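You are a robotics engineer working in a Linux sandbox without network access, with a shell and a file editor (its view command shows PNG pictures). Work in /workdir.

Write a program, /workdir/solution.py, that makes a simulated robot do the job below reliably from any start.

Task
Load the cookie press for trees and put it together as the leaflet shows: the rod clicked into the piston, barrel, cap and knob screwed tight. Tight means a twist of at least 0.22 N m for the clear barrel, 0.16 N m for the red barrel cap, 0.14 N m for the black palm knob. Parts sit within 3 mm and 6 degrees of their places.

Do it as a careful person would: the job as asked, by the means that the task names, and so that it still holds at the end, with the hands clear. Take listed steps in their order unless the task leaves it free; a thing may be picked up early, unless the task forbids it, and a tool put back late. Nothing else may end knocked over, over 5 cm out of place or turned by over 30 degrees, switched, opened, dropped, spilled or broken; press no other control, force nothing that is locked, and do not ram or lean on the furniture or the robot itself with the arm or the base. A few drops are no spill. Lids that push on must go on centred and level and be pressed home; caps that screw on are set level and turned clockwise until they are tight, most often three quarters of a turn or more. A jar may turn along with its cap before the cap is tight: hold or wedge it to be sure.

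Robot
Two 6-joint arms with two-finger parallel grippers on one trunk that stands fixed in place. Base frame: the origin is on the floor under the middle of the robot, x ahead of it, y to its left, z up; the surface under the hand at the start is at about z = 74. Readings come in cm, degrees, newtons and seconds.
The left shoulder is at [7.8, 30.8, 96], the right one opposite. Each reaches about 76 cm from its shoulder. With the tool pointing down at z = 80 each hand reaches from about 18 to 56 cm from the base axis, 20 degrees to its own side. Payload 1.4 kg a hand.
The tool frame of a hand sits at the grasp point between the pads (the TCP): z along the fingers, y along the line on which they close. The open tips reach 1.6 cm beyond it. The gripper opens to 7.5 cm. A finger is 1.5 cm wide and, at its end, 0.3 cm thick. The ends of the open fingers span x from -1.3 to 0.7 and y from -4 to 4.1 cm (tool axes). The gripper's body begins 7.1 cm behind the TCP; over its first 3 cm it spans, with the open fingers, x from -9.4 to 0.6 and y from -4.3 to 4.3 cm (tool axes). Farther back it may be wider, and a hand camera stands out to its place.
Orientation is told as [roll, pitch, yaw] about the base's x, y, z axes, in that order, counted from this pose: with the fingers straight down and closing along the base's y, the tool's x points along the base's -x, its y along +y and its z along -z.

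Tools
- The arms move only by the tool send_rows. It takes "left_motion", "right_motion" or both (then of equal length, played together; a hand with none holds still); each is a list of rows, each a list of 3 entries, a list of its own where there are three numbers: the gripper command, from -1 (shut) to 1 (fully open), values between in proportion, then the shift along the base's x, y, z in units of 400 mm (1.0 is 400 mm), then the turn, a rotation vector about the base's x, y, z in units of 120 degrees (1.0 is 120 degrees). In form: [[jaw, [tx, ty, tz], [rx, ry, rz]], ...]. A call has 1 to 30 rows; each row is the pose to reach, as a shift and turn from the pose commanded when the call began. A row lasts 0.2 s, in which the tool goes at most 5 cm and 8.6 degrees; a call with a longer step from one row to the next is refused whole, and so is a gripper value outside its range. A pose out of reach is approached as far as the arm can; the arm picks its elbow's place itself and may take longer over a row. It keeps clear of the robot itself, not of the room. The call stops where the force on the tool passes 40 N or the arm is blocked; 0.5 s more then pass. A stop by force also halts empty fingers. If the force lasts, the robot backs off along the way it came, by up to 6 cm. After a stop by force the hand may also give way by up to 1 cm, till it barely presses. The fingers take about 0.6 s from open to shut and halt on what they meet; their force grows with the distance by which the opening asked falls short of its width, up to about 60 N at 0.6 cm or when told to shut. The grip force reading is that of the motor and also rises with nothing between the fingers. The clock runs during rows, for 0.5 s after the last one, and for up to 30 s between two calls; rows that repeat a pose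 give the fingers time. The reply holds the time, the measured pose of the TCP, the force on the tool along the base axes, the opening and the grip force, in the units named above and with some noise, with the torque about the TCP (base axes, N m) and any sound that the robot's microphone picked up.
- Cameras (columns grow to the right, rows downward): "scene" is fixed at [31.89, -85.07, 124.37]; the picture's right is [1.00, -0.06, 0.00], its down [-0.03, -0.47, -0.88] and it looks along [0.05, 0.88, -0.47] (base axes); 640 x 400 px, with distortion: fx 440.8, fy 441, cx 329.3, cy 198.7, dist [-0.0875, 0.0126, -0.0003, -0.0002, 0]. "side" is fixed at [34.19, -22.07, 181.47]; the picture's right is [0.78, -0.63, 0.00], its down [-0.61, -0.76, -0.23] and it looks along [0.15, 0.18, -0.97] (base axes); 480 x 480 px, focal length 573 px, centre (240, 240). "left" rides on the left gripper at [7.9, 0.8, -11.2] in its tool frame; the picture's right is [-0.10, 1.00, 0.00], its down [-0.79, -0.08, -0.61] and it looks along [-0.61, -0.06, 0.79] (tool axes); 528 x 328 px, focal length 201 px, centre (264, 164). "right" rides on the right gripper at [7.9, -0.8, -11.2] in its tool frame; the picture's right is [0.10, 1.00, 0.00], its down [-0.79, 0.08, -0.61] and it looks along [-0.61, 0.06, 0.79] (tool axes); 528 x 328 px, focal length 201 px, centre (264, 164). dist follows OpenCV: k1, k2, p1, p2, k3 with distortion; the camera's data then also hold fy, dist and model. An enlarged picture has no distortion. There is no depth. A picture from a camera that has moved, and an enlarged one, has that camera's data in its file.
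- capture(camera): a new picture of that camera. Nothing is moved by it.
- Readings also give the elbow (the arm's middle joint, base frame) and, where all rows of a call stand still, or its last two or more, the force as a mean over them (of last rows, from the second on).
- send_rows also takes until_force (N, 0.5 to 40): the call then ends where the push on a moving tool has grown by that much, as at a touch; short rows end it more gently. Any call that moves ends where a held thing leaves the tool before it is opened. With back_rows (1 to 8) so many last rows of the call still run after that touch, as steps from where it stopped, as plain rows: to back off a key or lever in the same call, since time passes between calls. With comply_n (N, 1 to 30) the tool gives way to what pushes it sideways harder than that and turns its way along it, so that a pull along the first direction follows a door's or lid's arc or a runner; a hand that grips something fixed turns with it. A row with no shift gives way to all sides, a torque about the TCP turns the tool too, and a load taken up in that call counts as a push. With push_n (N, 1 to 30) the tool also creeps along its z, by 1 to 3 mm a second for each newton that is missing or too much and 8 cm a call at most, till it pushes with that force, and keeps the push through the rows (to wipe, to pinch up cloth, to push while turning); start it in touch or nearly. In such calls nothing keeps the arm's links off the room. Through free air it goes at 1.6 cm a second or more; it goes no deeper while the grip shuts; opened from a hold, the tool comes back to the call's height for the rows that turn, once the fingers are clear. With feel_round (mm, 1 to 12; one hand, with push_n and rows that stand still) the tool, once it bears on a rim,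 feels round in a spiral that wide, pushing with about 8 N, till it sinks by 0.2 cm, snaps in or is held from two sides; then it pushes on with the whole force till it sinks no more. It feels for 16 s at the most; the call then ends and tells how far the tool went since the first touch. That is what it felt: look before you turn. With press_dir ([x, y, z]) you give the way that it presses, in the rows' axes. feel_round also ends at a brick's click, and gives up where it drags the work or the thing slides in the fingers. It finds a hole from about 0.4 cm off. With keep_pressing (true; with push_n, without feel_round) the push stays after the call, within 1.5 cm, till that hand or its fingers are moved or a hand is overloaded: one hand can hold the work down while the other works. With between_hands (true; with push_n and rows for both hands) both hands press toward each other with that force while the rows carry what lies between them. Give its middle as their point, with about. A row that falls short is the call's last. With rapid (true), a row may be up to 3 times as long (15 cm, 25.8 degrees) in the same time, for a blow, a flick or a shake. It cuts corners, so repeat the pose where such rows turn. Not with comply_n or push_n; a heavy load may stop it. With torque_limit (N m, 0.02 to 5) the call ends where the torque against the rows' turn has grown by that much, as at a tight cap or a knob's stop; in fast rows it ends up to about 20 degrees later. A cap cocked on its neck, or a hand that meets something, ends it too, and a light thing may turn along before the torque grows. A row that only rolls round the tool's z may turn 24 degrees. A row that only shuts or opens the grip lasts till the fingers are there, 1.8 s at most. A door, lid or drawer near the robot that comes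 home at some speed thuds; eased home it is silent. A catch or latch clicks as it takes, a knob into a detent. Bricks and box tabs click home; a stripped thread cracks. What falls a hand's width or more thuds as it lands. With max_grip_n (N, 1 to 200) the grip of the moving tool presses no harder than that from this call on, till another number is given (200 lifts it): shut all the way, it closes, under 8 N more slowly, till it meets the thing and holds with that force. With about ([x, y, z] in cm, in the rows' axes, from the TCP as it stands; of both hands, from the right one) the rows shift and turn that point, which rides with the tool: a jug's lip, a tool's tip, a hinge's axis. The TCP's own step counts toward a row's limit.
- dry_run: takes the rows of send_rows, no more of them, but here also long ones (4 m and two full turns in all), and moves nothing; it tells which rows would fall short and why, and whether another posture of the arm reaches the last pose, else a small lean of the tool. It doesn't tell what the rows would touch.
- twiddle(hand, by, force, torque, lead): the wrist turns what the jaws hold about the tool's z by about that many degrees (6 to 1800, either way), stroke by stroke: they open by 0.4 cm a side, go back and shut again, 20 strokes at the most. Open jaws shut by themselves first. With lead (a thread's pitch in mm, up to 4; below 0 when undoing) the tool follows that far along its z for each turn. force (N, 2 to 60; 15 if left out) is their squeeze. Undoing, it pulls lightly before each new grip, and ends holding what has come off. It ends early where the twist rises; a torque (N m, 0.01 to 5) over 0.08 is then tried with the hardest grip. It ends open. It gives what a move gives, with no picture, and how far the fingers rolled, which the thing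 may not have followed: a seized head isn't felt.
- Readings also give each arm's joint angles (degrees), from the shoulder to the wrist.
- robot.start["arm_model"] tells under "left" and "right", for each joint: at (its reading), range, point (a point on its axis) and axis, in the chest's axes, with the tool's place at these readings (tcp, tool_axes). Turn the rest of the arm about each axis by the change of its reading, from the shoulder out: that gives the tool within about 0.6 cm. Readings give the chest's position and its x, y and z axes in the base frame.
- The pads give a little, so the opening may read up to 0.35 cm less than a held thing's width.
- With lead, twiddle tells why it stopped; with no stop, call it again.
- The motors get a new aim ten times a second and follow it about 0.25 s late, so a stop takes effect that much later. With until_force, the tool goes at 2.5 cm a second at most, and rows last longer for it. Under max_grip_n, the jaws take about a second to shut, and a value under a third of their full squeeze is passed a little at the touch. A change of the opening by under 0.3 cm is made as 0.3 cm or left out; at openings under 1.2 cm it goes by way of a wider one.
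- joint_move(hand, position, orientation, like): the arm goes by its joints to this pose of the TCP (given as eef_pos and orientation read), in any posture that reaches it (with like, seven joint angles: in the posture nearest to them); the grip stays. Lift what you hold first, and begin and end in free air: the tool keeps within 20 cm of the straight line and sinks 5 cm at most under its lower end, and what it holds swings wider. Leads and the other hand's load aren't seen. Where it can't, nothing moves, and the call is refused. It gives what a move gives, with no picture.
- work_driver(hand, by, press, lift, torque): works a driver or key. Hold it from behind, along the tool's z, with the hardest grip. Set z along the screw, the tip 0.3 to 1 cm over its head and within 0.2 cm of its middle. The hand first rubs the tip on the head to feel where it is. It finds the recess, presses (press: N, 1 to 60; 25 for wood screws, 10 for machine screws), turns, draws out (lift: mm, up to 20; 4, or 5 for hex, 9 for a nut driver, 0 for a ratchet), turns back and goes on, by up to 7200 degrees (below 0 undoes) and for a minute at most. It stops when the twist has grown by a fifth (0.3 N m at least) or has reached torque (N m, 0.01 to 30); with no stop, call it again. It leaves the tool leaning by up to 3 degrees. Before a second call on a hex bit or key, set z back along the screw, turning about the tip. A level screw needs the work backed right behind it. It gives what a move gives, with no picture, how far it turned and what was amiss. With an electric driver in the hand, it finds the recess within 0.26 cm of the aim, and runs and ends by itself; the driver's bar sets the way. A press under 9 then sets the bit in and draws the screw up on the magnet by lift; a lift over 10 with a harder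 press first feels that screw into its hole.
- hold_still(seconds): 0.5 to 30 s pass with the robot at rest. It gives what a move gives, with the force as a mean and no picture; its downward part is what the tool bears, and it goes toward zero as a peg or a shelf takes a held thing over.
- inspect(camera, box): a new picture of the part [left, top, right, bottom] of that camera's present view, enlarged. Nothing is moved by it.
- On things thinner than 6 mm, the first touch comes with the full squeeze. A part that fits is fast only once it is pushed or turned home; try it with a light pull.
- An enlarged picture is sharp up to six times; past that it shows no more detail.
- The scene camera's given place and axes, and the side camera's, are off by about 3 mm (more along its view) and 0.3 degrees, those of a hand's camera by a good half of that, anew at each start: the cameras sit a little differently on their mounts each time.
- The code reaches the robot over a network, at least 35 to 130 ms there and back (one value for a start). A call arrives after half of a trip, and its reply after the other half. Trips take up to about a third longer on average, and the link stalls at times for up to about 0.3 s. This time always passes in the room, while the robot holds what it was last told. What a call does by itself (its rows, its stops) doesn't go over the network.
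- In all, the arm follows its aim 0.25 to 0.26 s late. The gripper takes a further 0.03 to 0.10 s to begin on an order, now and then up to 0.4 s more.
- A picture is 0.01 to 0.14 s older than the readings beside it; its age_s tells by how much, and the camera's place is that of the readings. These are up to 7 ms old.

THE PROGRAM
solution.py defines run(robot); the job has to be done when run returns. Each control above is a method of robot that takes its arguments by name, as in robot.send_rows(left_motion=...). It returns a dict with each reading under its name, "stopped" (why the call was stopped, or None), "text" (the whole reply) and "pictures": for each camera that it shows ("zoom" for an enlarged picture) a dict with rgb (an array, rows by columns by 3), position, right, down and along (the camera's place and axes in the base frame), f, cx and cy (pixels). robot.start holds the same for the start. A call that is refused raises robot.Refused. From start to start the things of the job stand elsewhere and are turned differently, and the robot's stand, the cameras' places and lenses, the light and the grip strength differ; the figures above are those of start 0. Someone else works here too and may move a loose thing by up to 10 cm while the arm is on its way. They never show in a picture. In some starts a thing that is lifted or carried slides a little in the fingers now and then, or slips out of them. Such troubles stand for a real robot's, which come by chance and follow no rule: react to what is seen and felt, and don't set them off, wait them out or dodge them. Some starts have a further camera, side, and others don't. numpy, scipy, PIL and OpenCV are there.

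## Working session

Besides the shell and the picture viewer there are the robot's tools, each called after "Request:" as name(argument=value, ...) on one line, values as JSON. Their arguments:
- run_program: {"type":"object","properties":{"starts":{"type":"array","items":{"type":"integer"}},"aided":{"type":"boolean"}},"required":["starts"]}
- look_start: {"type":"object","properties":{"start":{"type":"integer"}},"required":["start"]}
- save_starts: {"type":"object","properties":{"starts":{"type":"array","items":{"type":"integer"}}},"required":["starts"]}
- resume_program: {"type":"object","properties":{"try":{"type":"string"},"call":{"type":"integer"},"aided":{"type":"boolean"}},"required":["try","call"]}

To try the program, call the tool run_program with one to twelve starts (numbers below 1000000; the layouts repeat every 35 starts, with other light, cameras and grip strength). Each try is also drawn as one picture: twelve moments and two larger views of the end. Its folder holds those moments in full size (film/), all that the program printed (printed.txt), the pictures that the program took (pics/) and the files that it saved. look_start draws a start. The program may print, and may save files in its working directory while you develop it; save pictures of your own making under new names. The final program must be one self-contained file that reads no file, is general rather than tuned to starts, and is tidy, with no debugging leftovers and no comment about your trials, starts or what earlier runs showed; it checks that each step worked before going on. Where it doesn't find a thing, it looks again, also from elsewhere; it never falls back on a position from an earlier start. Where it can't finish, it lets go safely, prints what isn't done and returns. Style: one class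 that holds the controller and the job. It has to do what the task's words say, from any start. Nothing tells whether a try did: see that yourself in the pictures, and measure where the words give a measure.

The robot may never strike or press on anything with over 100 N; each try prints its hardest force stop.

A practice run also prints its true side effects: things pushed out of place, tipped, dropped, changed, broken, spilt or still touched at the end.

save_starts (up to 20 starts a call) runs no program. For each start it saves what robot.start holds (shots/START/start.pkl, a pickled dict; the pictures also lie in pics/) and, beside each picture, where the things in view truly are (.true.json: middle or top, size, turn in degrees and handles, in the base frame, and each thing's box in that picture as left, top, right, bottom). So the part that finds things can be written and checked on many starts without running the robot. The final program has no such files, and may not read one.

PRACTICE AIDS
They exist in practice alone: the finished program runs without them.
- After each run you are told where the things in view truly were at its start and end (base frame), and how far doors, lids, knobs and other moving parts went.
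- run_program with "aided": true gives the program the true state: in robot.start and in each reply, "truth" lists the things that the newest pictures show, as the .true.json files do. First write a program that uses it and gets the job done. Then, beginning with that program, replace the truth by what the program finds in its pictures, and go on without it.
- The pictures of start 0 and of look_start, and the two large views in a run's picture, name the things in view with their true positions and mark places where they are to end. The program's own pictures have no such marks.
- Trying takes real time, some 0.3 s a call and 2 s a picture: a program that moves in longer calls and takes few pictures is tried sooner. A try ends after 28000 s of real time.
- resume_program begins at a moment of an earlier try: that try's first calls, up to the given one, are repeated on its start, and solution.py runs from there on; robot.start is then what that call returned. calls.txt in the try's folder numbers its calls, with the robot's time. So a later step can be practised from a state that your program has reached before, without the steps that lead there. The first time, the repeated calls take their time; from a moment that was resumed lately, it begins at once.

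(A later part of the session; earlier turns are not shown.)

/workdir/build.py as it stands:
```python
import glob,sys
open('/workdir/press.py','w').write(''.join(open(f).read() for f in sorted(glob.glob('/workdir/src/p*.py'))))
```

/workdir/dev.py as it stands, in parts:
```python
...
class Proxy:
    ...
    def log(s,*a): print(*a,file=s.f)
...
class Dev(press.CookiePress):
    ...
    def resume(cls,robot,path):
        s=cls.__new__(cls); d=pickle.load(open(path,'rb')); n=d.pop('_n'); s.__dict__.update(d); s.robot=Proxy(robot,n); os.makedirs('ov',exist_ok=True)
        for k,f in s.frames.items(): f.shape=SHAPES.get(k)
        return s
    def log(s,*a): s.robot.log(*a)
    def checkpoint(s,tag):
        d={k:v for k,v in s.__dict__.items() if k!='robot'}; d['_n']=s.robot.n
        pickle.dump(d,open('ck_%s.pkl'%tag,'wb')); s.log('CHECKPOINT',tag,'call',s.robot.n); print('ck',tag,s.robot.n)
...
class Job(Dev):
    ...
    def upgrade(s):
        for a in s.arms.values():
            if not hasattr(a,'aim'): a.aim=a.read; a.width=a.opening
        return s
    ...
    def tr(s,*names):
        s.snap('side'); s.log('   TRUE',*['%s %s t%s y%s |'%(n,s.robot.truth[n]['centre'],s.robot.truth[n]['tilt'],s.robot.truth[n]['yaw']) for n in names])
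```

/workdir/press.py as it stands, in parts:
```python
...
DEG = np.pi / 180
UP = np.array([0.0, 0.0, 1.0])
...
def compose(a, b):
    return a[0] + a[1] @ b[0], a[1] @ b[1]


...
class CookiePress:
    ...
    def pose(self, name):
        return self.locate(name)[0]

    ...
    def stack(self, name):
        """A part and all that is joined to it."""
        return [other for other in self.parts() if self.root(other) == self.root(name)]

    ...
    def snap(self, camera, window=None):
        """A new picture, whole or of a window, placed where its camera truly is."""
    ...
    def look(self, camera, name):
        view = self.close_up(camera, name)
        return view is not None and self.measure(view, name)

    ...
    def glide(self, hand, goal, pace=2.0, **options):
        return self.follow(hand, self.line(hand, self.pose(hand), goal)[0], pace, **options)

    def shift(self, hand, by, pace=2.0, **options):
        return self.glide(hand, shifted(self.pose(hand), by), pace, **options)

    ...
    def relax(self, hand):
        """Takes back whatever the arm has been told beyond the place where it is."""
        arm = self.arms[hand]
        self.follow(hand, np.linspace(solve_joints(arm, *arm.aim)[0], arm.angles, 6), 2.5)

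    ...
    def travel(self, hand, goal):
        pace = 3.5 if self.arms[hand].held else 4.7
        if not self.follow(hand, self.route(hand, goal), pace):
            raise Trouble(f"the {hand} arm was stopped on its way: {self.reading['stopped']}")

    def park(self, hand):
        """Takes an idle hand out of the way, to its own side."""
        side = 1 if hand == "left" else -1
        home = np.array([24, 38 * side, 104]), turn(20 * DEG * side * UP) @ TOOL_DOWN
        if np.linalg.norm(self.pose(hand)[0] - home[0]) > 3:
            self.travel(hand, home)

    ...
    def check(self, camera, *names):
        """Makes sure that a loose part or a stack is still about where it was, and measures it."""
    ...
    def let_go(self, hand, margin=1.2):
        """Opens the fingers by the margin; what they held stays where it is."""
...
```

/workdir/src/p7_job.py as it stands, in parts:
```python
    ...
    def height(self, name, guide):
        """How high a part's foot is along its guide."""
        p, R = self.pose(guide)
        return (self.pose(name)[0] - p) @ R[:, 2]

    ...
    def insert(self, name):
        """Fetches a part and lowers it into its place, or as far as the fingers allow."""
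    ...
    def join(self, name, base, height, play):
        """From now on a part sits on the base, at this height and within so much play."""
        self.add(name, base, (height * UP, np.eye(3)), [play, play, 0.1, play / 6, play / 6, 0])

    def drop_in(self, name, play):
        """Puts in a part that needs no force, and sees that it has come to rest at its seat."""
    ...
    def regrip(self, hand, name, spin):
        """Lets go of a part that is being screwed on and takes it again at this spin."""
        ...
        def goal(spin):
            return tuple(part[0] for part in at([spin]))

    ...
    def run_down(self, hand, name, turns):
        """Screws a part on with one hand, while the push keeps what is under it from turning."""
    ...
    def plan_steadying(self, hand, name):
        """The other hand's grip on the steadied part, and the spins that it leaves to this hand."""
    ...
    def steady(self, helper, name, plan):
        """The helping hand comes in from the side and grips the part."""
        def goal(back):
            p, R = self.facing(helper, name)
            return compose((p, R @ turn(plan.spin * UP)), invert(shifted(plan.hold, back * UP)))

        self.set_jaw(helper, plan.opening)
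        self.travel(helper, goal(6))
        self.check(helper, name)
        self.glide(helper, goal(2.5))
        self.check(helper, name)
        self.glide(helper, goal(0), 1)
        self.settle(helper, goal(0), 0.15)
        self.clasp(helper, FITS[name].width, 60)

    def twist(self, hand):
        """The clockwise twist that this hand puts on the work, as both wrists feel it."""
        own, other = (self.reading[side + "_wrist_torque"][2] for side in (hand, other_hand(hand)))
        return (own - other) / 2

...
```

```bash
cd /workdir && ./lg runs/022_start0 1 170 | grep -v "TEXT \[\]" | grep -v " n2 j.* d\[.\{0,20\}\]  p" | grep -v "^  @.*sup 0.[6-9]"
```

```text
#328 t373 send r n5 j-1.00 d[ 0.04 -0.01 -1.5 ]  p [30.41, -2.93, 93.25] F [-0.5, -0.6, -1.2] T [0.01, -0.02, 0.02] w 1.1 g 60.6  
#329 t374 send r n4 j-1.00 d[ 0.12 -0.02 -0.86]  p [30.67, -2.89, 92.67] F [0.3, -0.9, 1.4] T [-0.04, 0.05, -0.02] w 1.1 g 59.7  
#330 t375 send r n3 j-1.00 d[-0.14 -0.06 -0.28]  p [30.63, -2.84, 92.62] F [-1.1, -0.4, 2.5] T [-0.06, 0.06, -0.01] w 1.1 g 60.2  
#331 t376 send r n3 j-1.00 d[-0.1  -0.11 -0.23]  p [30.64, -2.84, 92.57] F [-0.3, 0.2, 3.6] T [-0.09, 0.13, -0.02] w 1.1 g 59.8  
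sink True
#333 t379 send r n6 j-1.00 d[-3.43 -3.64 -3.53]  p [30.24, -3.04, 92.21] F [-0.3, 0.7, 10.7] T [0.09, -0.08, 0.04] w 1.1 g 59.7  
#334 t381 send r n4 j-1.00 d[-1.44 -1.54 -1.28]  p [30.16, -3.21, 92.16] F [0.0, 0.6, 17.3] T [-0.07, 0.0, 0.0] w 1.08 g 59.3  {'heard': 'snap'}
#335 t383 send r n6 j-1.00 d[4.74 5.21 5.51]  p [30.35, -2.99, 92.61] F [3.4, 2.5, 1.2] T [-0.02, 0.05, 0.05] w 1.08 g 60.5  
#338 t386 send r n5 j-0.18 d[ 0.02 -0.01  6.01]  p [30.53, -3.01, 98.71] F [0.9, 1.3, 0.4] T [0.0, 0.0, -0.03] w 3.08 g 0.1  
CHECKPOINT rod call 339
#340 t388 send l n3 j-0.28 d[-2.15  0.23  3.58]  p [24.91, 37.67, 102.43] F [1.0, 0.0, -0.5] T [0.01, 0.0, 0.0] w 2.71 g 0.0  
#342 t393 send r n16 j1.00 d[ 16.47 -33.79 -18.11]  p [47.26, -36.59, 81.07] F [0.2, 0.2, 1.5] T [0.0, 0.03, -0.02] w 7.5 g 0.0  
#345 t394 send r n4 j1.00 d[-0.16 -0.56 -4.02]  p [47.01, -37.09, 77.2] F [-4.0, 0.3, 0.0] T [0.01, 0.01, -0.05] w 7.5 g 0.0  
#347 t396 send r n4 j1.00 d[ 0.09 -0.09 -1.37]  p [47.03, -37.24, 75.75] F [-5.4, -0.3, 2.0] T [0.01, 0.02, -0.04] w 7.5 g 0.0  
#348 t398 send r n2 j-1.00 d[0. 0. 0.] {'max_grip_n': 40} p [46.92, -37.19, 75.68] F [2.2, -0.2, 2.1] T [0.03, 0.02, -0.02] w 5.87 g 35.7  
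#349 t399 send r n5 j-1.00 d[0.01 0.   5.01]  p [46.76, -37.2, 80.09] F [-0.1, 0.3, -1.0] T [0.01, 0.0, 0.01] w 5.87 g 35.5  
#351 t405 send r n24 j-1.00 d[-16.31  34.29  19.48]  p [30.89, -2.98, 99.82] F [2.6, 0.3, 0.3] T [0.0, 0.0, 0.01] w 5.87 g 35.4  
#354 t406 send r n3 j-1.00 d[-0.38 -0.04 -2.04]  p [30.37, -3.06, 97.77] F [1.7, -0.3, -0.5] T [-0.04, -0.01, 0.04] w 5.87 g 35.5  
#362 t412 send r n5 j-1.00 d[-0.02  0.05 -1.5 ]  p [30.39, -3.01, 96.61] F [0.3, -1.2, 0.7] T [0.03, 0.04, -0.01] w 5.87 g 35.8  
#363 t413 send r n5 j-1.00 d[ 0.03 -0.02 -1.5 ]  p [30.51, -3.02, 95.04] F [-1.0, 0.5, 0.5] T [0.0, -0.03, 0.0] w 5.87 g 35.9  
#364 t415 send r n5 j-1.00 d[-0.09  0.   -1.5 ]  p [30.42, -2.93, 93.49] F [0.8, 0.4, -0.2] T [-0.01, -0.02, 0.02] w 5.87 g 35.8  
#365 t416 send r n5 j-1.00 d[-0.01 -0.08 -1.5 ]  p [30.45, -3.0, 92.08] F [-0.3, 0.2, 0.8] T [-0.03, 0.01, -0.02] w 5.87 g 35.5  
#366 t418 send r n5 j-1.00 d[-0.04 -0.01 -1.51]  p [30.46, -3.07, 90.59] F [0.0, 0.4, 0.0] T [-0.03, 0.04, 0.02] w 5.87 g 34.9  
#367 t420 send r n5 j-1.00 d[-0.06  0.07 -1.51]  p [30.37, -3.03, 89.08] F [0.2, -0.4, 0.2] T [0.0, -0.03, -0.01] w 5.87 g 35.7  
#368 t421 send r n5 j-1.00 d[ 0.02  0.03 -1.51]  p [30.36, -2.93, 87.61] F [-0.1, 0.6, -0.2] T [0.01, 0.02, 0.0] w 5.87 g 35.6  
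#369 t422 send r n3 j-1.00 d[ 0.03 -0.07 -0.56]  p [30.42, -2.95, 87.05] F [1.6, 0.3, 2.0] T [-0.04, 0.08, 0.04] w 5.87 g 35.8  
   TRUE cap [30.6, -3.3, 86.0] t0 y82.0 | barrel [30.6, -3.3, 80.5] t0 y137.0 |
CHECKPOINT cap_on call 370
height 9.272507951229985
#374 t430 send r n23 j1.00 d[ 0.14  0.37 -0.28]  p [30.81, -2.45, 87.02] F [1.8, 3.5, -0.1] T [-0.01, 0.03, -0.05] w 7.48 g 0.0  
#375 t433 send r n10 j1.00 d[-0.38 -0.    0.07]  p [30.36, -2.29, 87.11] F [0.8, 1.0, -0.6] T [0.02, 0.03, -0.01] w 7.48 g 0.1  
#379 t436 send r n2 j-1.00 d[0. 0. 0.] {'max_grip_n': 60} p [30.03, -2.42, 86.92] F [1.1, 0.9, 1.0] T [-0.05, 0.02, 0.0] w 5.87 g 60.0  
#380 t442 send r n24 j-1.00 d[ 2.18 -0.65 -2.51]  p [30.93, -2.9, 86.78] F [2.1, 3.6, 9.8] T [0.11, 0.13, 0.04] w 5.87 g 60.1  
#381 t445 send r n12 j-1.00 d[-3.05 -2.75 -0.06]  p [30.46, -3.24, 86.87] F [1.1, 1.4, 7.8] T [0.2, -0.18, 0.06] w 5.87 g 60.1  
  WIND (np.float64(-4.319689898685965), 10) {} twist 0.04
   TRUE cap [30.6, -3.2, 85.8] t1 y-165.0 | barrel [30.6, -3.2, 80.5] t0 y135.0 | rod [30.6, -3.2, 89.4] t0 y-61.0 |
#383 t446 send r n4 j-1.00 d[1.57 2.76 2.88]  p [30.44, -3.09, 87.12] F [-1.6, 0.2, 0.2] T [0.19, -0.03, 0.01] w 5.87 g 59.6  
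#387 t454 send r n23 j1.00 d[ 0.1   0.05 -0.5 ]  p [30.7, -2.85, 86.87] F [-1.0, -0.4, 0.1] T [0.01, 0.02, -0.04] w 7.48 g 0.0  
#388 t457 send r n12 j1.00 d[-0.48  0.06  0.05]  p [30.18, -2.74, 86.96] F [1.5, 4.0, -1.8] T [-0.04, -0.01, -0.08] w 7.48 g 0.0  
#391 t460 send r n2 j-1.00 d[0. 0. 0.] {'max_grip_n': 60} p [30.04, -3.02, 86.75] F [-0.5, 0.3, 0.8] T [-0.03, -0.02, -0.01] w 5.87 g 60.2  
#392 t465 send r n24 j-1.00 d[ 1.89 -0.47 -2.5 ]  p [30.81, -3.44, 86.61] F [1.9, 0.0, 9.9] T [0.17, 0.21, 0.09] w 5.87 g 60.0  
#393 t468 send r n12 j-1.00 d[-2.98 -2.66 -0.08]  p [30.28, -3.7, 86.7] F [1.0, -0.7, 8.6] T [0.32, -0.09, 0.04] w 5.87 g 59.9  
  WIND (np.float64(-4.319689898685965), 10) {} twist 0.01
   TRUE cap [30.6, -3.7, 85.7] t1 y-52.0 | barrel [30.6, -3.8, 80.5] t1 y132.0 | rod [30.6, -3.7, 89.4] t1 y-64.0 |
#395 t469 send r n4 j-1.00 d[1.49 2.76 2.85]  p [30.25, -3.55, 86.92] F [-1.7, -0.3, -0.2] T [0.13, -0.04, -0.04] w 5.87 g 59.6  
#399 t477 send r n23 j1.00 d[ 0.13  0.06 -0.44]  p [30.42, -3.37, 86.68] F [-2.3, -3.9, -0.5] T [-0.01, -0.04, -0.06] w 7.48 g 0.0  
#400 t480 send r n12 j1.00 d[-0.48  0.05  0.04]  p [30.01, -3.19, 86.77] F [0.2, 0.9, -0.7] T [-0.02, -0.01, 0.03] w 7.48 g 0.0  
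#403 t483 send r n2 j-1.00 d[0. 0. 0.] {'max_grip_n': 60} p [29.92, -3.33, 86.61] F [0.4, 1.3, 0.2] T [-0.04, -0.04, -0.02] w 5.83 g 60.1  
#404 t488 send r n24 j-1.00 d[ 1.9  -0.48 -2.53]  p [30.71, -3.81, 86.46] F [-1.3, -2.1, 8.3] T [0.17, 0.24, 0.07] w 5.83 g 59.5  
#405 t491 send r n12 j-1.00 d[-2.94 -2.63 -0.06]  p [30.15, -4.05, 86.57] F [-0.5, -0.3, 8.5] T [0.33, -0.07, 0.01] w 5.83 g 59.5  
  WIND (np.float64(-4.319689898685965), 10) {} twist -0.01
   TRUE cap [30.4, -4.0, 85.6] t1 y61.0 | barrel [30.4, -4.1, 80.5] t1 y128.0 | rod [30.4, -4.0, 89.4] t1 y-68.0 |
#407 t493 send r n4 j-1.00 d[1.45 2.68 2.8 ]  p [30.21, -3.72, 86.8] F [0.8, 0.1, -0.9] T [0.17, -0.01, -0.04] w 5.83 g 60.1  
#411 t500 send r n23 j1.00 d[ 0.12  0.11 -0.41]  p [30.53, -3.48, 86.62] F [2.5, 1.4, 0.3] T [-0.01, 0.01, -0.02] w 7.5 g 0.1  
#412 t503 send r n12 j1.00 d[-0.49  0.05  0.04]  p [29.94, -3.33, 86.62] F [-1.9, -0.7, 0.3] T [0.02, -0.01, -0.04] w 7.5 g 0.1  
#415 t506 send r n2 j-1.00 d[0. 0. 0.] {'max_grip_n': 60} p [29.75, -3.58, 86.56] F [0.7, 1.3, 0.7] T [-0.08, 0.0, 0.01] w 5.83 g 59.8  
#416 t512 send r n24 j-1.00 d[ 1.97 -0.53 -2.47]  p [30.64, -4.11, 86.42] F [-3.6, -2.9, 7.5] T [0.18, 0.24, 0.09] w 5.83 g 60.1  
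#417 t515 send r n12 j-1.00 d[-3.06 -2.69 -0.07]  p [30.04, -4.25, 86.52] F [1.2, -1.4, 10.0] T [0.19, -0.19, 0.08] w 5.83 g 59.7  
  WIND (np.float64(-4.319689898685965), 10) {} twist 0.04
   TRUE cap [30.4, -4.3, 85.4] t1 y175.0 | barrel [30.3, -4.4, 80.5] t1 y127.0 | rod [30.4, -4.3, 89.4] t1 y-70.0 |
#419 t516 send r n4 j-1.00 d[1.5  2.81 2.79]  p [30.21, -3.94, 86.79] F [3.5, 1.5, 0.2] T [0.11, 0.07, -0.03] w 5.83 g 60.1  
#423 t524 send r n24 j1.00 d[-0.1   0.08 -0.66]  p [30.34, -3.84, 86.38] F [3.4, 4.7, -0.2] T [-0.07, -0.01, -0.04] w 7.5 g 0.0  
#424 t526 send r n8 j1.00 d[-0.34  0.08 -0.  ]  p [29.93, -3.54, 86.44] F [1.7, 4.2, -0.5] T [-0.01, 0.02, -0.04] w 7.5 g 0.0  
#428 t530 send r n2 j-1.00 d[0. 0. 0.] {'max_grip_n': 60} p [29.67, -3.56, 86.34] F [0.6, -0.8, -0.1] T [-0.04, -0.01, 0.01] w 5.83 g 60.2  
#429 t536 send r n24 j-1.00 d[ 1.48 -1.89 -2.19]  p [30.04, -3.94, 86.3] F [0.6, 2.3, 10.2] T [0.06, 0.01, 0.19] w 5.83 g 59.6  
#430 t537 send r n5 j-1.00 d[-1.28 -1.05  0.  ]  p [29.89, -4.0, 86.38] F [1.1, 2.6, 8.1] T [0.07, 0.04, 0.16] w 5.83 g 60.0  
  WIND (np.float64(-3.455751918948774), 10) {} twist 0.07
   TRUE cap [29.7, -3.8, 85.4] t0 y-21.0 | barrel [29.7, -3.8, 80.5] t0 y22.0 | rod [29.7, -3.8, 89.4] t0 y-174.0 |
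#432 t538 send r n3 j-1.00 d[0.24 2.56 2.61]  p [29.77, -3.74, 86.58] F [-4.2, -1.8, -2.0] T [0.18, 0.02, 0.02] w 5.83 g 60.0  
CHECKPOINT cap_run call 432
namespace(merit=np.float64(4.713974504139179), arc=array([-2.23, -1.44]), hold=(array([-4.68,  0.  ,  2.79]), array([[-0.47,  0.  ,  0.88],
       [ 0.  ,  1.  ,  0.  ],
       [-0.88,  0.  , -0.47]])), spin=np.float64(2.0943951023931953), opening=7.5)
#436 t543 send r n5 j1.00 d[ 0.16 -0.05 -0.15]  p [30.18, -3.7, 86.94] F [-2.3, -1.2, 0.5] T [0.04, 0.0, -0.05] w 7.5 g 0.1  
#440 t547 send r n2 j-1.00 d[0. 0. 0.] {'max_grip_n': 60} p [29.8, -3.71, 86.39] F [0.4, -0.5, 1.7] T [-0.04, 0.02, 0.03] w 5.81 g 60.4  
#442 t551 send l n13 j1.00 d[  7.62 -36.57 -18.07]  p [32.44, 1.27, 84.65] F [1.7, 0.0, -0.9] T [0.01, -0.02, -0.04] w 7.5 g 0.0  
```

```bash
cd /workdir
python3 - <<'E'
p='/workdir/src/p7_job.py'; s=open(p).read()
s=s.replace('''        self.travel(helper, goal(6))
        self.check(helper, name)
        self.glide(helper, goal(2.5))
        self.check(helper, name)
''','''        self.travel(helper, goal(6))
        for part in self.stack(name):
            self.look(helper, part)
        self.glide(helper, goal(2.5))
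        for part in self.stack(name):
            self.look(helper, part)
''')
open(p,'w').write(s)
E
python3 build.py
cat > solution.py <<'E'
import sys; sys.path.insert(0,'/workdir')
from dev import *
class X(Job):
    def wind(s,hand,name,*a,**k):
        ok=super().wind(hand,name,*a,**k); s.log('  WIND',a,k,'twist %.2f'%s.twist(hand)); s.tr(name,'barrel','rod'); return ok
def run(robot):
    s=X.resume(robot,'/workdir/runs/022_start0/ck_cap_run.pkl').upgrade(); h='right'; b='left'; arm=s.arms[h]
    plan=s.plan_steadying(h,'cap'); s.log(plan)
    s.regrip(h,'cap',plan.arc[1]); s.steady(b,'barrel',plan); s.checkpoint('cap_steady'); s.snap('scene'); s.snap(b); s.snap(h)
    for k in range(9): s.wind(h,'cap',-1.5*DEG)
    s.relax(h); s.relax(b); s.let_go(b,3); s.glide(b,compose(s.pose(b),(-7*UP,np.eye(3)))); s.park(b); s.let_go(h,3); s.shift(h,12*UP); s.check(h,'cap'); s.checkpoint('cap_tight')
    s.drop_in('collar',.03); s.tr('collar','cap'); s.checkpoint('collar')
    h=s.insert('knob'); s.tr('knob','rod'); s.checkpoint('knob_on')
    z=s.height('knob','rod'); s.log('height',z); s.arms[h].held=None; s.join('knob','rod',z,.05)
    s.run_down(h,'knob',3.3); s.checkpoint('knob_run')
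E
```

```text
(no output)
```

Request:
resume_program(try="022_start0", call=432, aided=true)

```text
start 0: the program ran to its end; ended at 769 s after 189 calls; force stops 0; side effects: cp knob is still touched; picture: runs/023_start0/film.png
truly, at the start (base frame, cm): foot ring middle [47.3, -2.7, 75.3], turned -17.0 degrees; green tree disc middle [39.0, 31.0, 76.3], turned -90.0 degrees; dough log middle [58.7, 9.8, 77.8], turned 96.0 degrees; white piston middle [39.5, 10.5, 75.1], turned 33.0 degrees; orange stop collar middle [33.0, -26.9, 75.2], turned 61.0 degrees; clear barrel middle [48.3, 10.8, 76.6], turned 106.0 degrees; steel rod middle [55.0, -12.0, 80.1], turned -90.0 degrees; red barrel cap middle [46.9, -37.3, 75.0], turned -166.0 degrees; black palm knob middle [49.4, -21.6, 75.4], turned 46.0 degrees; yellow star disc middle [39.0, 39.5, 76.3], turned -90.0 degrees; pink heart disc middle [39.0, 22.5, 76.3], turned -90.0 degrees; white coaster middle [54.0, 35.0, 74.3], turned -90.0 degrees
truly, at the end (base frame, cm): foot ring middle [29.6, -4.4, 75.3], turned -16.0 degrees; green tree disc middle [29.6, -4.4, 75.3], turned -154.0 degrees; dough log middle [29.7, -4.5, 79.3], turned -72.0 degrees; white piston middle [29.7, -4.4, 84.2], turned -62.0 degrees; orange stop collar middle [29.6, -4.4, 87.6], turned 83.0 degrees; clear barrel middle [29.6, -4.4, 80.5], turned 22.0 degrees; steel rod middle [29.6, -4.3, 89.4], turned 77.0 degrees; red barrel cap middle [29.6, -4.4, 85.4], turned -34.0 degrees; black palm knob middle [29.6, -4.3, 95.6], turned 79.0 degrees; yellow star disc middle [39.0, 39.5, 76.3], turned -90.0 degrees; pink heart disc middle [39.0, 22.5, 76.3], turned -90.0 degrees; white coaster middle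 [54.0, 35.0, 74.3], turned -90.0 degrees
ck cap_steady 450
ck cap_tight 481
ck collar 517
ck knob_on 553
ck knob_run 621
```

```bash
cd /workdir && ./lg runs/023_start0 1 170 | grep -v "TEXT \[\]" | grep -v " n2 j.* d\[.\{0,20\}\]  p" | grep -v "^  @.*sup 0.[6-9]"
```

```text
namespace(merit=np.float64(4.713974504139179), arc=array([-2.23, -1.44]), hold=(array([-4.68,  0.  ,  2.79]), array([[-0.47,  0.  ,  0.88],
       [ 0.  ,  1.  ,  0.  ],
       [-0.88,  0.  , -0.47]])), spin=np.float64(2.0943951023931953), opening=7.5)
#436 t543 send r n5 j1.00 d[ 0.11 -0.12 -0.27]  p [30.09, -3.65, 86.79] F [-1.4, -0.5, 0.8] T [-0.02, 0.02, -0.04] w 7.5 g 0.0  
#439 t546 send r n2 j-1.00 d[0. 0. 0.] {'max_grip_n': 60} p [29.8, -3.76, 86.41] F [-0.1, -0.3, 0.0] T [0.04, -0.03, 0.04] w 5.83 g 59.9  
#441 t550 send l n13 j1.00 d[  7.62 -36.66 -18.08]  p [32.43, 1.28, 84.62] F [2.4, 0.2, 0.3] T [0.04, 0.01, -0.01] w 7.5 g 0.1  
#445 t552 send l n4 j1.00 d[-1.35 -2.84 -2.03]  p [31.37, -1.72, 82.73] F [3.0, 0.5, -0.8] T [0.04, 0.01, -0.03] w 7.5 g 0.0  
  @446 left  ring sup 0.59 sur 0 ring c[29.72 -4.02 75.39] tilt 0.2 true [29.7, -4.0, 75.3] tilt 0 yaw -15.0
#448 t554 send l n5 j1.00 d[-1.26 -1.89 -1.35]  p [29.99, -3.61, 81.45] F [0.0, 0.7, 1.2] T [-0.03, 0.02, -0.03] w 7.5 g 0.0  
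#450 t556 send l n2 j-1.00 d[0. 0. 0.] {'max_grip_n': 60} p [30.07, -3.6, 81.28] F [0.0, -0.1, 1.1] T [-0.03, 0.0, -0.06] w 5.06 g 59.7  
CHECKPOINT cap_steady call 450
  WIND (-0.026179938779914945,) {} twist 0.19
   TRUE cap [29.7, -3.9, 85.4] t0 y-21.0 | barrel [29.7, -3.9, 80.5] t0 y23.0 | rod [29.7, -3.9, 89.4] t0 y-173.0 |
  WIND (-0.026179938779914945,) {} twist 0.23
   TRUE cap [29.7, -3.9, 85.4] t0 y-22.0 | barrel [29.7, -3.9, 80.5] t0 y23.0 | rod [29.6, -3.9, 89.4] t0 y-173.0 |
  WIND (-0.026179938779914945,) {} twist 0.28
   TRUE cap [29.7, -3.9, 85.4] t0 y-23.0 | barrel [29.7, -3.9, 80.5] t0 y23.0 | rod [29.6, -3.9, 89.4] t0 y-173.0 |
  WIND (-0.026179938779914945,) {} twist 0.24
   TRUE cap [29.7, -3.9, 85.4] t0 y-24.0 | barrel [29.7, -3.9, 80.5] t0 y23.0 | rod [29.6, -3.9, 89.4] t0 y-173.0 |
  WIND (-0.026179938779914945,) {} twist 0.26
   TRUE cap [29.6, -3.9, 85.4] t0 y-26.0 | barrel [29.7, -3.9, 80.5] t0 y23.0 | rod [29.6, -3.9, 89.4] t0 y-173.0 |
  WIND (-0.026179938779914945,) {} twist 0.33
   TRUE cap [29.6, -3.9, 85.4] t0 y-27.0 | barrel [29.7, -3.9, 80.5] t0 y23.0 | rod [29.6, -3.9, 89.4] t0 y-173.0 |
  WIND (-0.026179938779914945,) {} twist 0.28
   TRUE cap [29.6, -3.9, 85.4] t0 y-29.0 | barrel [29.7, -3.9, 80.5] t0 y23.0 | rod [29.6, -3.9, 89.4] t0 y-173.0 |
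  WIND (-0.026179938779914945,) {} twist 0.28
   TRUE cap [29.6, -3.9, 85.4] t0 y-30.0 | barrel [29.7, -3.9, 80.5] t0 y23.0 | rod [29.6, -3.9, 89.4] t0 y-173.0 |
  WIND (-0.026179938779914945,) {} twist 0.27
   TRUE cap [29.6, -3.9, 85.4] t0 y-32.0 | barrel [29.6, -3.9, 80.5] t0 y23.0 | rod [29.6, -3.9, 89.4] t0 y-173.0 |
#473 t568 send l n3 j-1.00 d[ 0.79  0.12 -1.39]  p [30.21, -3.53, 81.22] F [-4.1, 2.2, 6.0] T [0.27, -0.2, 0.13] w 5.06 g 59.4  
#476 t573 send l n6 j1.00 d[3.11 5.69 2.79]  p [34.04, 2.26, 82.64] F [-1.9, -1.7, 0.8] T [-0.04, 0.03, -0.01] w 7.5 g 0.1  
#477 t576 send l n14 j1.00 d[-9.9  35.49 21.41]  p [26.3, 36.23, 102.29] F [-0.6, -1.1, -2.1] T [0.02, -0.02, 0.05] w 7.5 g 0.0  
#480 t580 send r n8 j1.00 d[ 0.05 -0.04 12.02]  p [29.76, -3.62, 98.73] F [-2.8, -1.8, -1.6] T [0.03, 0.0, -0.02] w 7.5 g 0.0  
CHECKPOINT cap_tight call 481
#482 t581 send l n3 j1.00 d[-2.18  1.54  1.76]  p [26.21, 36.29, 102.38] F [1.2, 1.1, 0.4] T [-0.04, -0.03, 0.01] w 7.5 g 0.1  
#484 t586 send r n14 j0.09 d[  2.86 -23.2  -17.35]  p [32.79, -26.85, 81.65] F [-2.5, -0.5, 0.4] T [-0.03, 0.05, 0.01] w 4.09 g 0.0  
#487 t588 send r n4 j0.09 d[ 0.11 -0.   -3.91]  p [32.95, -26.86, 77.73] F [-1.4, 0.1, 2.0] T [0.03, 0.04, 0.01] w 4.09 g 0.0  
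#489 t589 send r n4 j0.09 d[-0.04  0.07 -1.2 ]  p [32.9, -26.84, 76.42] F [0.0, -0.2, 0.3] T [0.0, 0.0, 0.05] w 4.09 g 0.0  
#490 t592 send r n2 j-1.00 d[0. 0. 0.] {'max_grip_n': 20} p [32.74, -26.83, 76.34] F [0.6, -0.1, 0.1] T [0.0, 0.0, 0.0] w 2.13 g 16.6  
#491 t593 send r n5 j-1.00 d[0.03 0.   5.06]  p [32.47, -26.82, 81.25] F [-1.2, 0.3, -1.7] T [0.03, -0.05, 0.01] w 2.11 g 16.7  
#493 t597 send r n16 j-1.00 d[-3.08 22.92 18.76]  p [29.74, -3.81, 99.94] F [3.1, 1.3, 0.2] T [-0.02, 0.03, 0.01] w 2.11 g 18.2  
#496 t599 send r n3 j-1.00 d[-0.43 -0.1  -1.69]  p [29.33, -4.03, 98.36] F [2.2, 0.0, 1.2] T [0.0, 0.01, 0.01] w 2.11 g 17.8  
#506 t606 send r n5 j-1.00 d[ 0.01  0.   -1.5 ]  p [29.3, -3.89, 96.59] F [0.4, 0.4, 0.8] T [0.0, 0.0, 0.0] w 2.11 g 18.3  
#507 t608 send r n5 j-1.00 d[ 0.02 -0.01 -1.5 ]  p [29.29, -3.86, 95.11] F [0.7, 1.1, 1.0] T [-0.02, 0.01, 0.02] w 2.11 g 17.9  
#508 t609 send r n5 j-1.00 d[ 0.03 -0.03 -1.5 ]  p [29.33, -3.86, 93.83] F [-0.2, 0.3, -0.1] T [-0.01, 0.04, 0.0] w 2.11 g 18.2  
#509 t611 send r n5 j-1.00 d[-0.01 -0.02 -1.5 ]  p [29.34, -3.9, 92.2] F [1.0, -0.4, 1.0] T [-0.02, 0.02, -0.03] w 2.11 g 18.3  
#510 t612 send r n4 j-1.00 d[-0.02  0.03 -0.97]  p [29.32, -3.93, 91.28] F [0.0, 0.9, 0.6] T [-0.01, 0.01, 0.0] w 2.11 g 17.7  
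#513 t616 send r n5 j-0.22 d[ 0.02 -0.06  6.92]  p [29.45, -3.81, 98.35] F [-1.6, -2.0, -1.8] T [0.04, -0.02, 0.02] w 2.9 g 0.0  
   TRUE collar [29.6, -4.0, 87.6] t0 y83.0 | cap [29.7, -4.0, 85.4] t0 y-33.0 |
CHECKPOINT collar call 517
#518 t617 send l n3 j1.00 d[-2.03  1.46  1.67]  p [25.98, 36.42, 102.42] F [1.0, -0.1, 0.1] T [0.02, 0.0, 0.01] w 7.5 g 0.2  
#520 t622 send r n13 j0.61 d[ 19.97 -17.81 -16.99]  p [49.43, -21.63, 81.97] F [2.0, -1.2, 1.4] T [-0.02, 0.04, 0.03] w 6.01 g 0.0  
#523 t623 send r n4 j0.61 d[ 0.02  0.19 -4.13]  p [49.4, -21.69, 77.61] F [-6.0, -1.1, 0.8] T [-0.03, 0.01, -0.02] w 6.01 g 0.1  
#525 t625 send r n4 j0.61 d[ 0.07  0.18 -0.99]  p [49.63, -21.4, 76.73] F [-0.8, -0.5, 0.6] T [-0.03, 0.01, 0.04] w 6.01 g 0.1  
#527 t628 send r n2 j-1.00 d[0. 0. 0.] {'max_grip_n': 40} p [49.35, -21.42, 76.33] F [-5.5, -1.3, 0.4] T [0.0, -0.01, 0.05] w 4.0 g 34.9  
#528 t629 send r n5 j-1.00 d[-0.01 -0.01  5.01]  p [49.18, -21.37, 80.85] F [-3.7, -0.1, -1.7] T [0.0, 0.0, 0.04] w 4.0 g 35.6  
#530 t635 send r n26 j-1.00 d[-19.6   18.08  18.91]  p [29.89, -3.47, 100.03] F [-1.7, -2.4, -2.3] T [0.05, 0.0, -0.02] w 4.0 g 35.2  
#533 t636 send r n3 j-1.00 d[-0.29  0.01 -2.17]  p [29.63, -3.24, 97.92] F [3.8, 3.9, 1.6] T [-0.02, 0.0, 0.04] w 4.0 g 35.4  
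#549 t650 send r n5 j-1.00 d[-0.06  0.08 -1.26]  p [29.51, -3.24, 96.86] F [0.3, 0.8, 2.9] T [-0.03, 0.08, 0.01] w 4.0 g 34.8  
   TRUE knob [29.6, -3.9, 95.9] t0 y-179.0 | rod [29.6, -4.0, 89.4] t0 y-174.0 |
CHECKPOINT knob_on call 553
height 10.650818701477606
#557 t657 send r n5 j0.61 d[-0.31 -0.07  0.25]  p [29.33, -3.07, 97.43] F [1.8, 0.3, 1.0] T [0.01, 0.02, 0.0] w 6.01 g 0.1  
#560 t660 send r n2 j-1.00 d[0. 0. 0.] {'max_grip_n': 60} p [29.47, -3.33, 97.2] F [0.8, 0.3, 0.0] T [0.03, 0.0, 0.03] w 4.0 g 60.2  
#561 t665 send r n24 j-1.00 d[ 0.55 -0.5  -2.12]  p [29.6, -3.59, 97.06] F [0.5, -0.2, 9.4] T [0.05, 0.08, 0.04] w 4.0 g 60.0  
#562 t668 send r n10 j-1.00 d[-1.05 -1.   -0.18]  p [29.34, -3.53, 97.11] F [-0.2, 0.9, 9.3] T [0.07, 0.01, 0.05] w 4.0 g 59.8  
  WIND (np.float64(-4.057890510886816), 10) {} twist 0.00
   TRUE knob [29.7, -3.8, 95.8] t1 y-51.0 | barrel [29.7, -4.0, 80.5] t0 y22.0 | rod [29.6, -3.9, 89.4] t1 y166.0 |
#564 t669 send r n3 j-1.00 d[0.51 1.61 2.47]  p [29.39, -3.29, 97.29] F [-1.0, -1.9, -0.8] T [0.08, 0.01, 0.01] w 4.0 g 59.9  
#568 t676 send r n23 j0.61 d[ 0.25 -0.44 -0.29]  p [29.85, -3.53, 97.3] F [0.0, -0.9, -1.6] T [0.01, 0.01, -0.05] w 6.09 g 0.1  
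#569 t679 send r n10 j0.61 d[-0.13  0.19  0.03]  p [29.71, -3.39, 97.25] F [1.5, 2.8, 1.1] T [0.0, -0.02, -0.04] w 6.09 g 0.1  
#572 t681 send r n2 j-1.00 d[0. 0. 0.] {'max_grip_n': 60} p [29.48, -3.48, 97.32] F [1.5, 0.9, -0.9] T [-0.01, -0.03, 0.03] w 3.98 g 60.4  
#573 t687 send r n24 j-1.00 d[ 0.6  -0.54 -2.05]  p [29.48, -3.58, 97.16] F [-1.1, 0.4, 7.8] T [0.09, 0.09, 0.05] w 3.98 g 59.5  
#574 t689 send r n10 j-1.00 d[-1.01 -1.05 -0.18]  p [29.47, -3.48, 97.21] F [1.7, 0.8, 9.3] T [0.07, -0.01, 0.03] w 3.98 g 60.2  
  WIND (np.float64(-4.057890510886816), 10) {} twist 0.02
   TRUE knob [29.8, -3.8, 95.8] t1 y77.0 | barrel [29.7, -4.0, 80.5] t0 y22.0 | rod [29.7, -3.9, 89.4] t1 y144.0 |
#576 t691 send r n3 j-1.00 d[0.56 1.74 2.46]  p [29.6, -3.23, 97.43] F [1.3, 1.1, 0.4] T [0.05, -0.04, -0.04] w 3.98 g 59.6  
#580 t698 send r n23 j0.61 d[ 0.05 -0.5  -0.43]  p [29.83, -3.55, 97.21] F [2.1, 3.2, 1.2] T [0.03, 0.1, -0.05] w 6.07 g 0.1  
#581 t701 send r n10 j0.61 d[-0.13  0.19  0.03]  p [29.78, -3.3, 97.33] F [1.9, 2.7, 1.4] T [-0.03, 0.04, -0.06] w 6.07 g 0.1  
#585 t705 send r n2 j-1.00 d[0. 0. 0.] {'max_grip_n': 60} p [29.39, -3.33, 97.26] F [0.5, -0.4, 0.0] T [-0.02, 0.05, 0.04] w 3.98 g 59.9  
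#586 t710 send r n24 j-1.00 d[ 0.91 -0.81 -1.97]  p [29.7, -3.67, 97.12] F [0.8, 1.4, 8.6] T [0.03, 0.06, 0.03] w 3.98 g 59.7  
#587 t713 send r n10 j-1.00 d[-1.24 -1.14 -0.16]  p [29.39, -3.61, 97.18] F [1.4, 0.8, 9.3] T [0.14, 0.01, 0.04] w 3.98 g 60.1  
  WIND (np.float64(-4.057890510886816), 10) {} twist 0.01
   TRUE knob [29.7, -3.9, 95.7] t1 y-154.0 | barrel [29.7, -4.0, 80.5] t0 y22.0 | rod [29.7, -4.0, 89.4] t1 y124.0 |
#589 t714 send r n3 j-1.00 d[0.49 1.83 2.48]  p [29.37, -3.3, 97.38] F [3.1, 1.1, 0.0] T [-0.01, 0.02, -0.05] w 3.98 g 60.3  
#593 t722 send r n23 j0.61 d[ 0.03 -0.72 -0.68]  p [29.63, -3.82, 96.98] F [1.5, 2.0, 1.6] T [-0.03, -0.01, -0.01] w 6.07 g 0.0  
#594 t724 send r n10 j0.61 d[-0.13  0.19  0.03]  p [29.4, -3.5, 97.07] F [-0.5, -1.5, -0.6] T [0.07, 0.01, 0.02] w 6.07 g 0.0  
#596 t726 send r n2 j-1.00 d[0. 0. 0.] {'max_grip_n': 60} p [29.47, -3.59, 97.07] F [0.3, 0.0, -0.6] T [-0.01, -0.02, -0.03] w 4.0 g 60.1  
#597 t731 send r n24 j-1.00 d[ 0.45 -0.61 -2.01]  p [29.47, -3.86, 96.93] F [1.0, -0.2, 7.6] T [0.04, 0.02, 0.07] w 4.0 g 59.5  
#598 t734 send r n10 j-1.00 d[-1.06 -0.93 -0.2 ]  p [29.29, -3.72, 96.98] F [0.0, -0.1, 7.6] T [0.11, -0.03, 0.05] w 4.0 g 59.4  
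  WIND (np.float64(-4.057890510886816), 10) {} twist 0.03
   TRUE knob [29.6, -4.0, 95.6] t1 y-25.0 | barrel [29.6, -4.2, 80.5] t0 y22.0 | rod [29.6, -4.1, 89.4] t1 y102.0 |
#600 t735 send r n3 j-1.00 d[0.64 1.65 2.46]  p [29.41, -3.48, 97.19] F [-2.8, -3.2, -1.2] T [0.09, 0.01, 0.01] w 4.0 g 59.8  
#604 t743 send r n23 j0.61 d[ 0.01 -0.53 -0.58]  p [29.69, -3.84, 96.85] F [1.6, 1.5, 1.4] T [-0.02, 0.06, -0.05] w 6.09 g 0.0  
#605 t745 send r n10 j0.61 d[-0.13  0.19  0.03]  p [29.5, -3.58, 96.93] F [1.0, 0.5, 0.0] T [-0.01, -0.02, -0.02] w 6.09 g 0.1  
#607 t747 send r n2 j-1.00 d[0. 0. 0.] {'max_grip_n': 60} p [29.52, -3.56, 96.95] F [0.2, 0.5, -0.2] T [0.02, -0.02, 0.03] w 3.98 g 59.6  
#608 t752 send r n24 j-1.00 d[ 0.45 -0.88 -2.04]  p [29.5, -4.0, 96.81] F [-0.9, 0.9, 8.0] T [0.07, 0.1, 0.04] w 3.98 g 60.0  
#609 t755 send r n10 j-1.00 d[-1.19 -0.84 -0.19]  p [29.14, -3.8, 96.84] F [-0.1, -0.2, 7.9] T [0.12, -0.02, 0.01] w 3.98 g 60.6  
  WIND (np.float64(-4.057890510886816), 10) {} twist 0.01
   TRUE knob [29.5, -4.1, 95.5] t1 y104.0 | barrel [29.6, -4.3, 80.5] t0 y22.0 | rod [29.6, -4.2, 89.4] t1 y81.0 |
#611 t756 send r n3 j-1.00 d[0.59 1.75 2.43]  p [29.24, -3.49, 97.04] F [3.5, 1.2, 1.0] T [0.03, 0.07, 0.05] w 3.98 g 60.3  
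#615 t763 send r n20 j0.61 d[ 0.3  -0.7  -0.42]  p [29.72, -3.99, 97.04] F [2.0, 1.2, 0.1] T [0.0, 0.03, 0.03] w 6.09 g 0.1  
#618 t765 send r n2 j-1.00 d[0. 0. 0.] {'max_grip_n': 60} p [29.47, -4.02, 96.89] F [0.6, 1.1, 0.5] T [-0.05, 0.03, 0.0] w 4.0 g 59.8  
#619 t767 send r n6 j-1.00 d[ 0.51  0.17 -1.92]  p [29.61, -4.09, 96.75] F [0.5, 0.3, 7.8] T [-0.02, 0.03, 0.04] w 4.0 g 60.2  
  WIND (np.float64(-0.445058959258553), 10) {} twist 0.00
   TRUE knob [29.6, -4.4, 95.5] t0 y79.0 | barrel [29.6, -4.4, 80.5] t0 y22.0 | rod [29.6, -4.4, 89.4] t0 y77.0 |
#621 t768 send r n3 j-1.00 d[-0.2  -0.1   2.18]  p [29.6, -4.05, 96.92] F [-2.9, -3.0, -3.4] T [-0.06, 0.04, 0.0] w 4.0 g 59.2  
CHECKPOINT knob_run call 621
```

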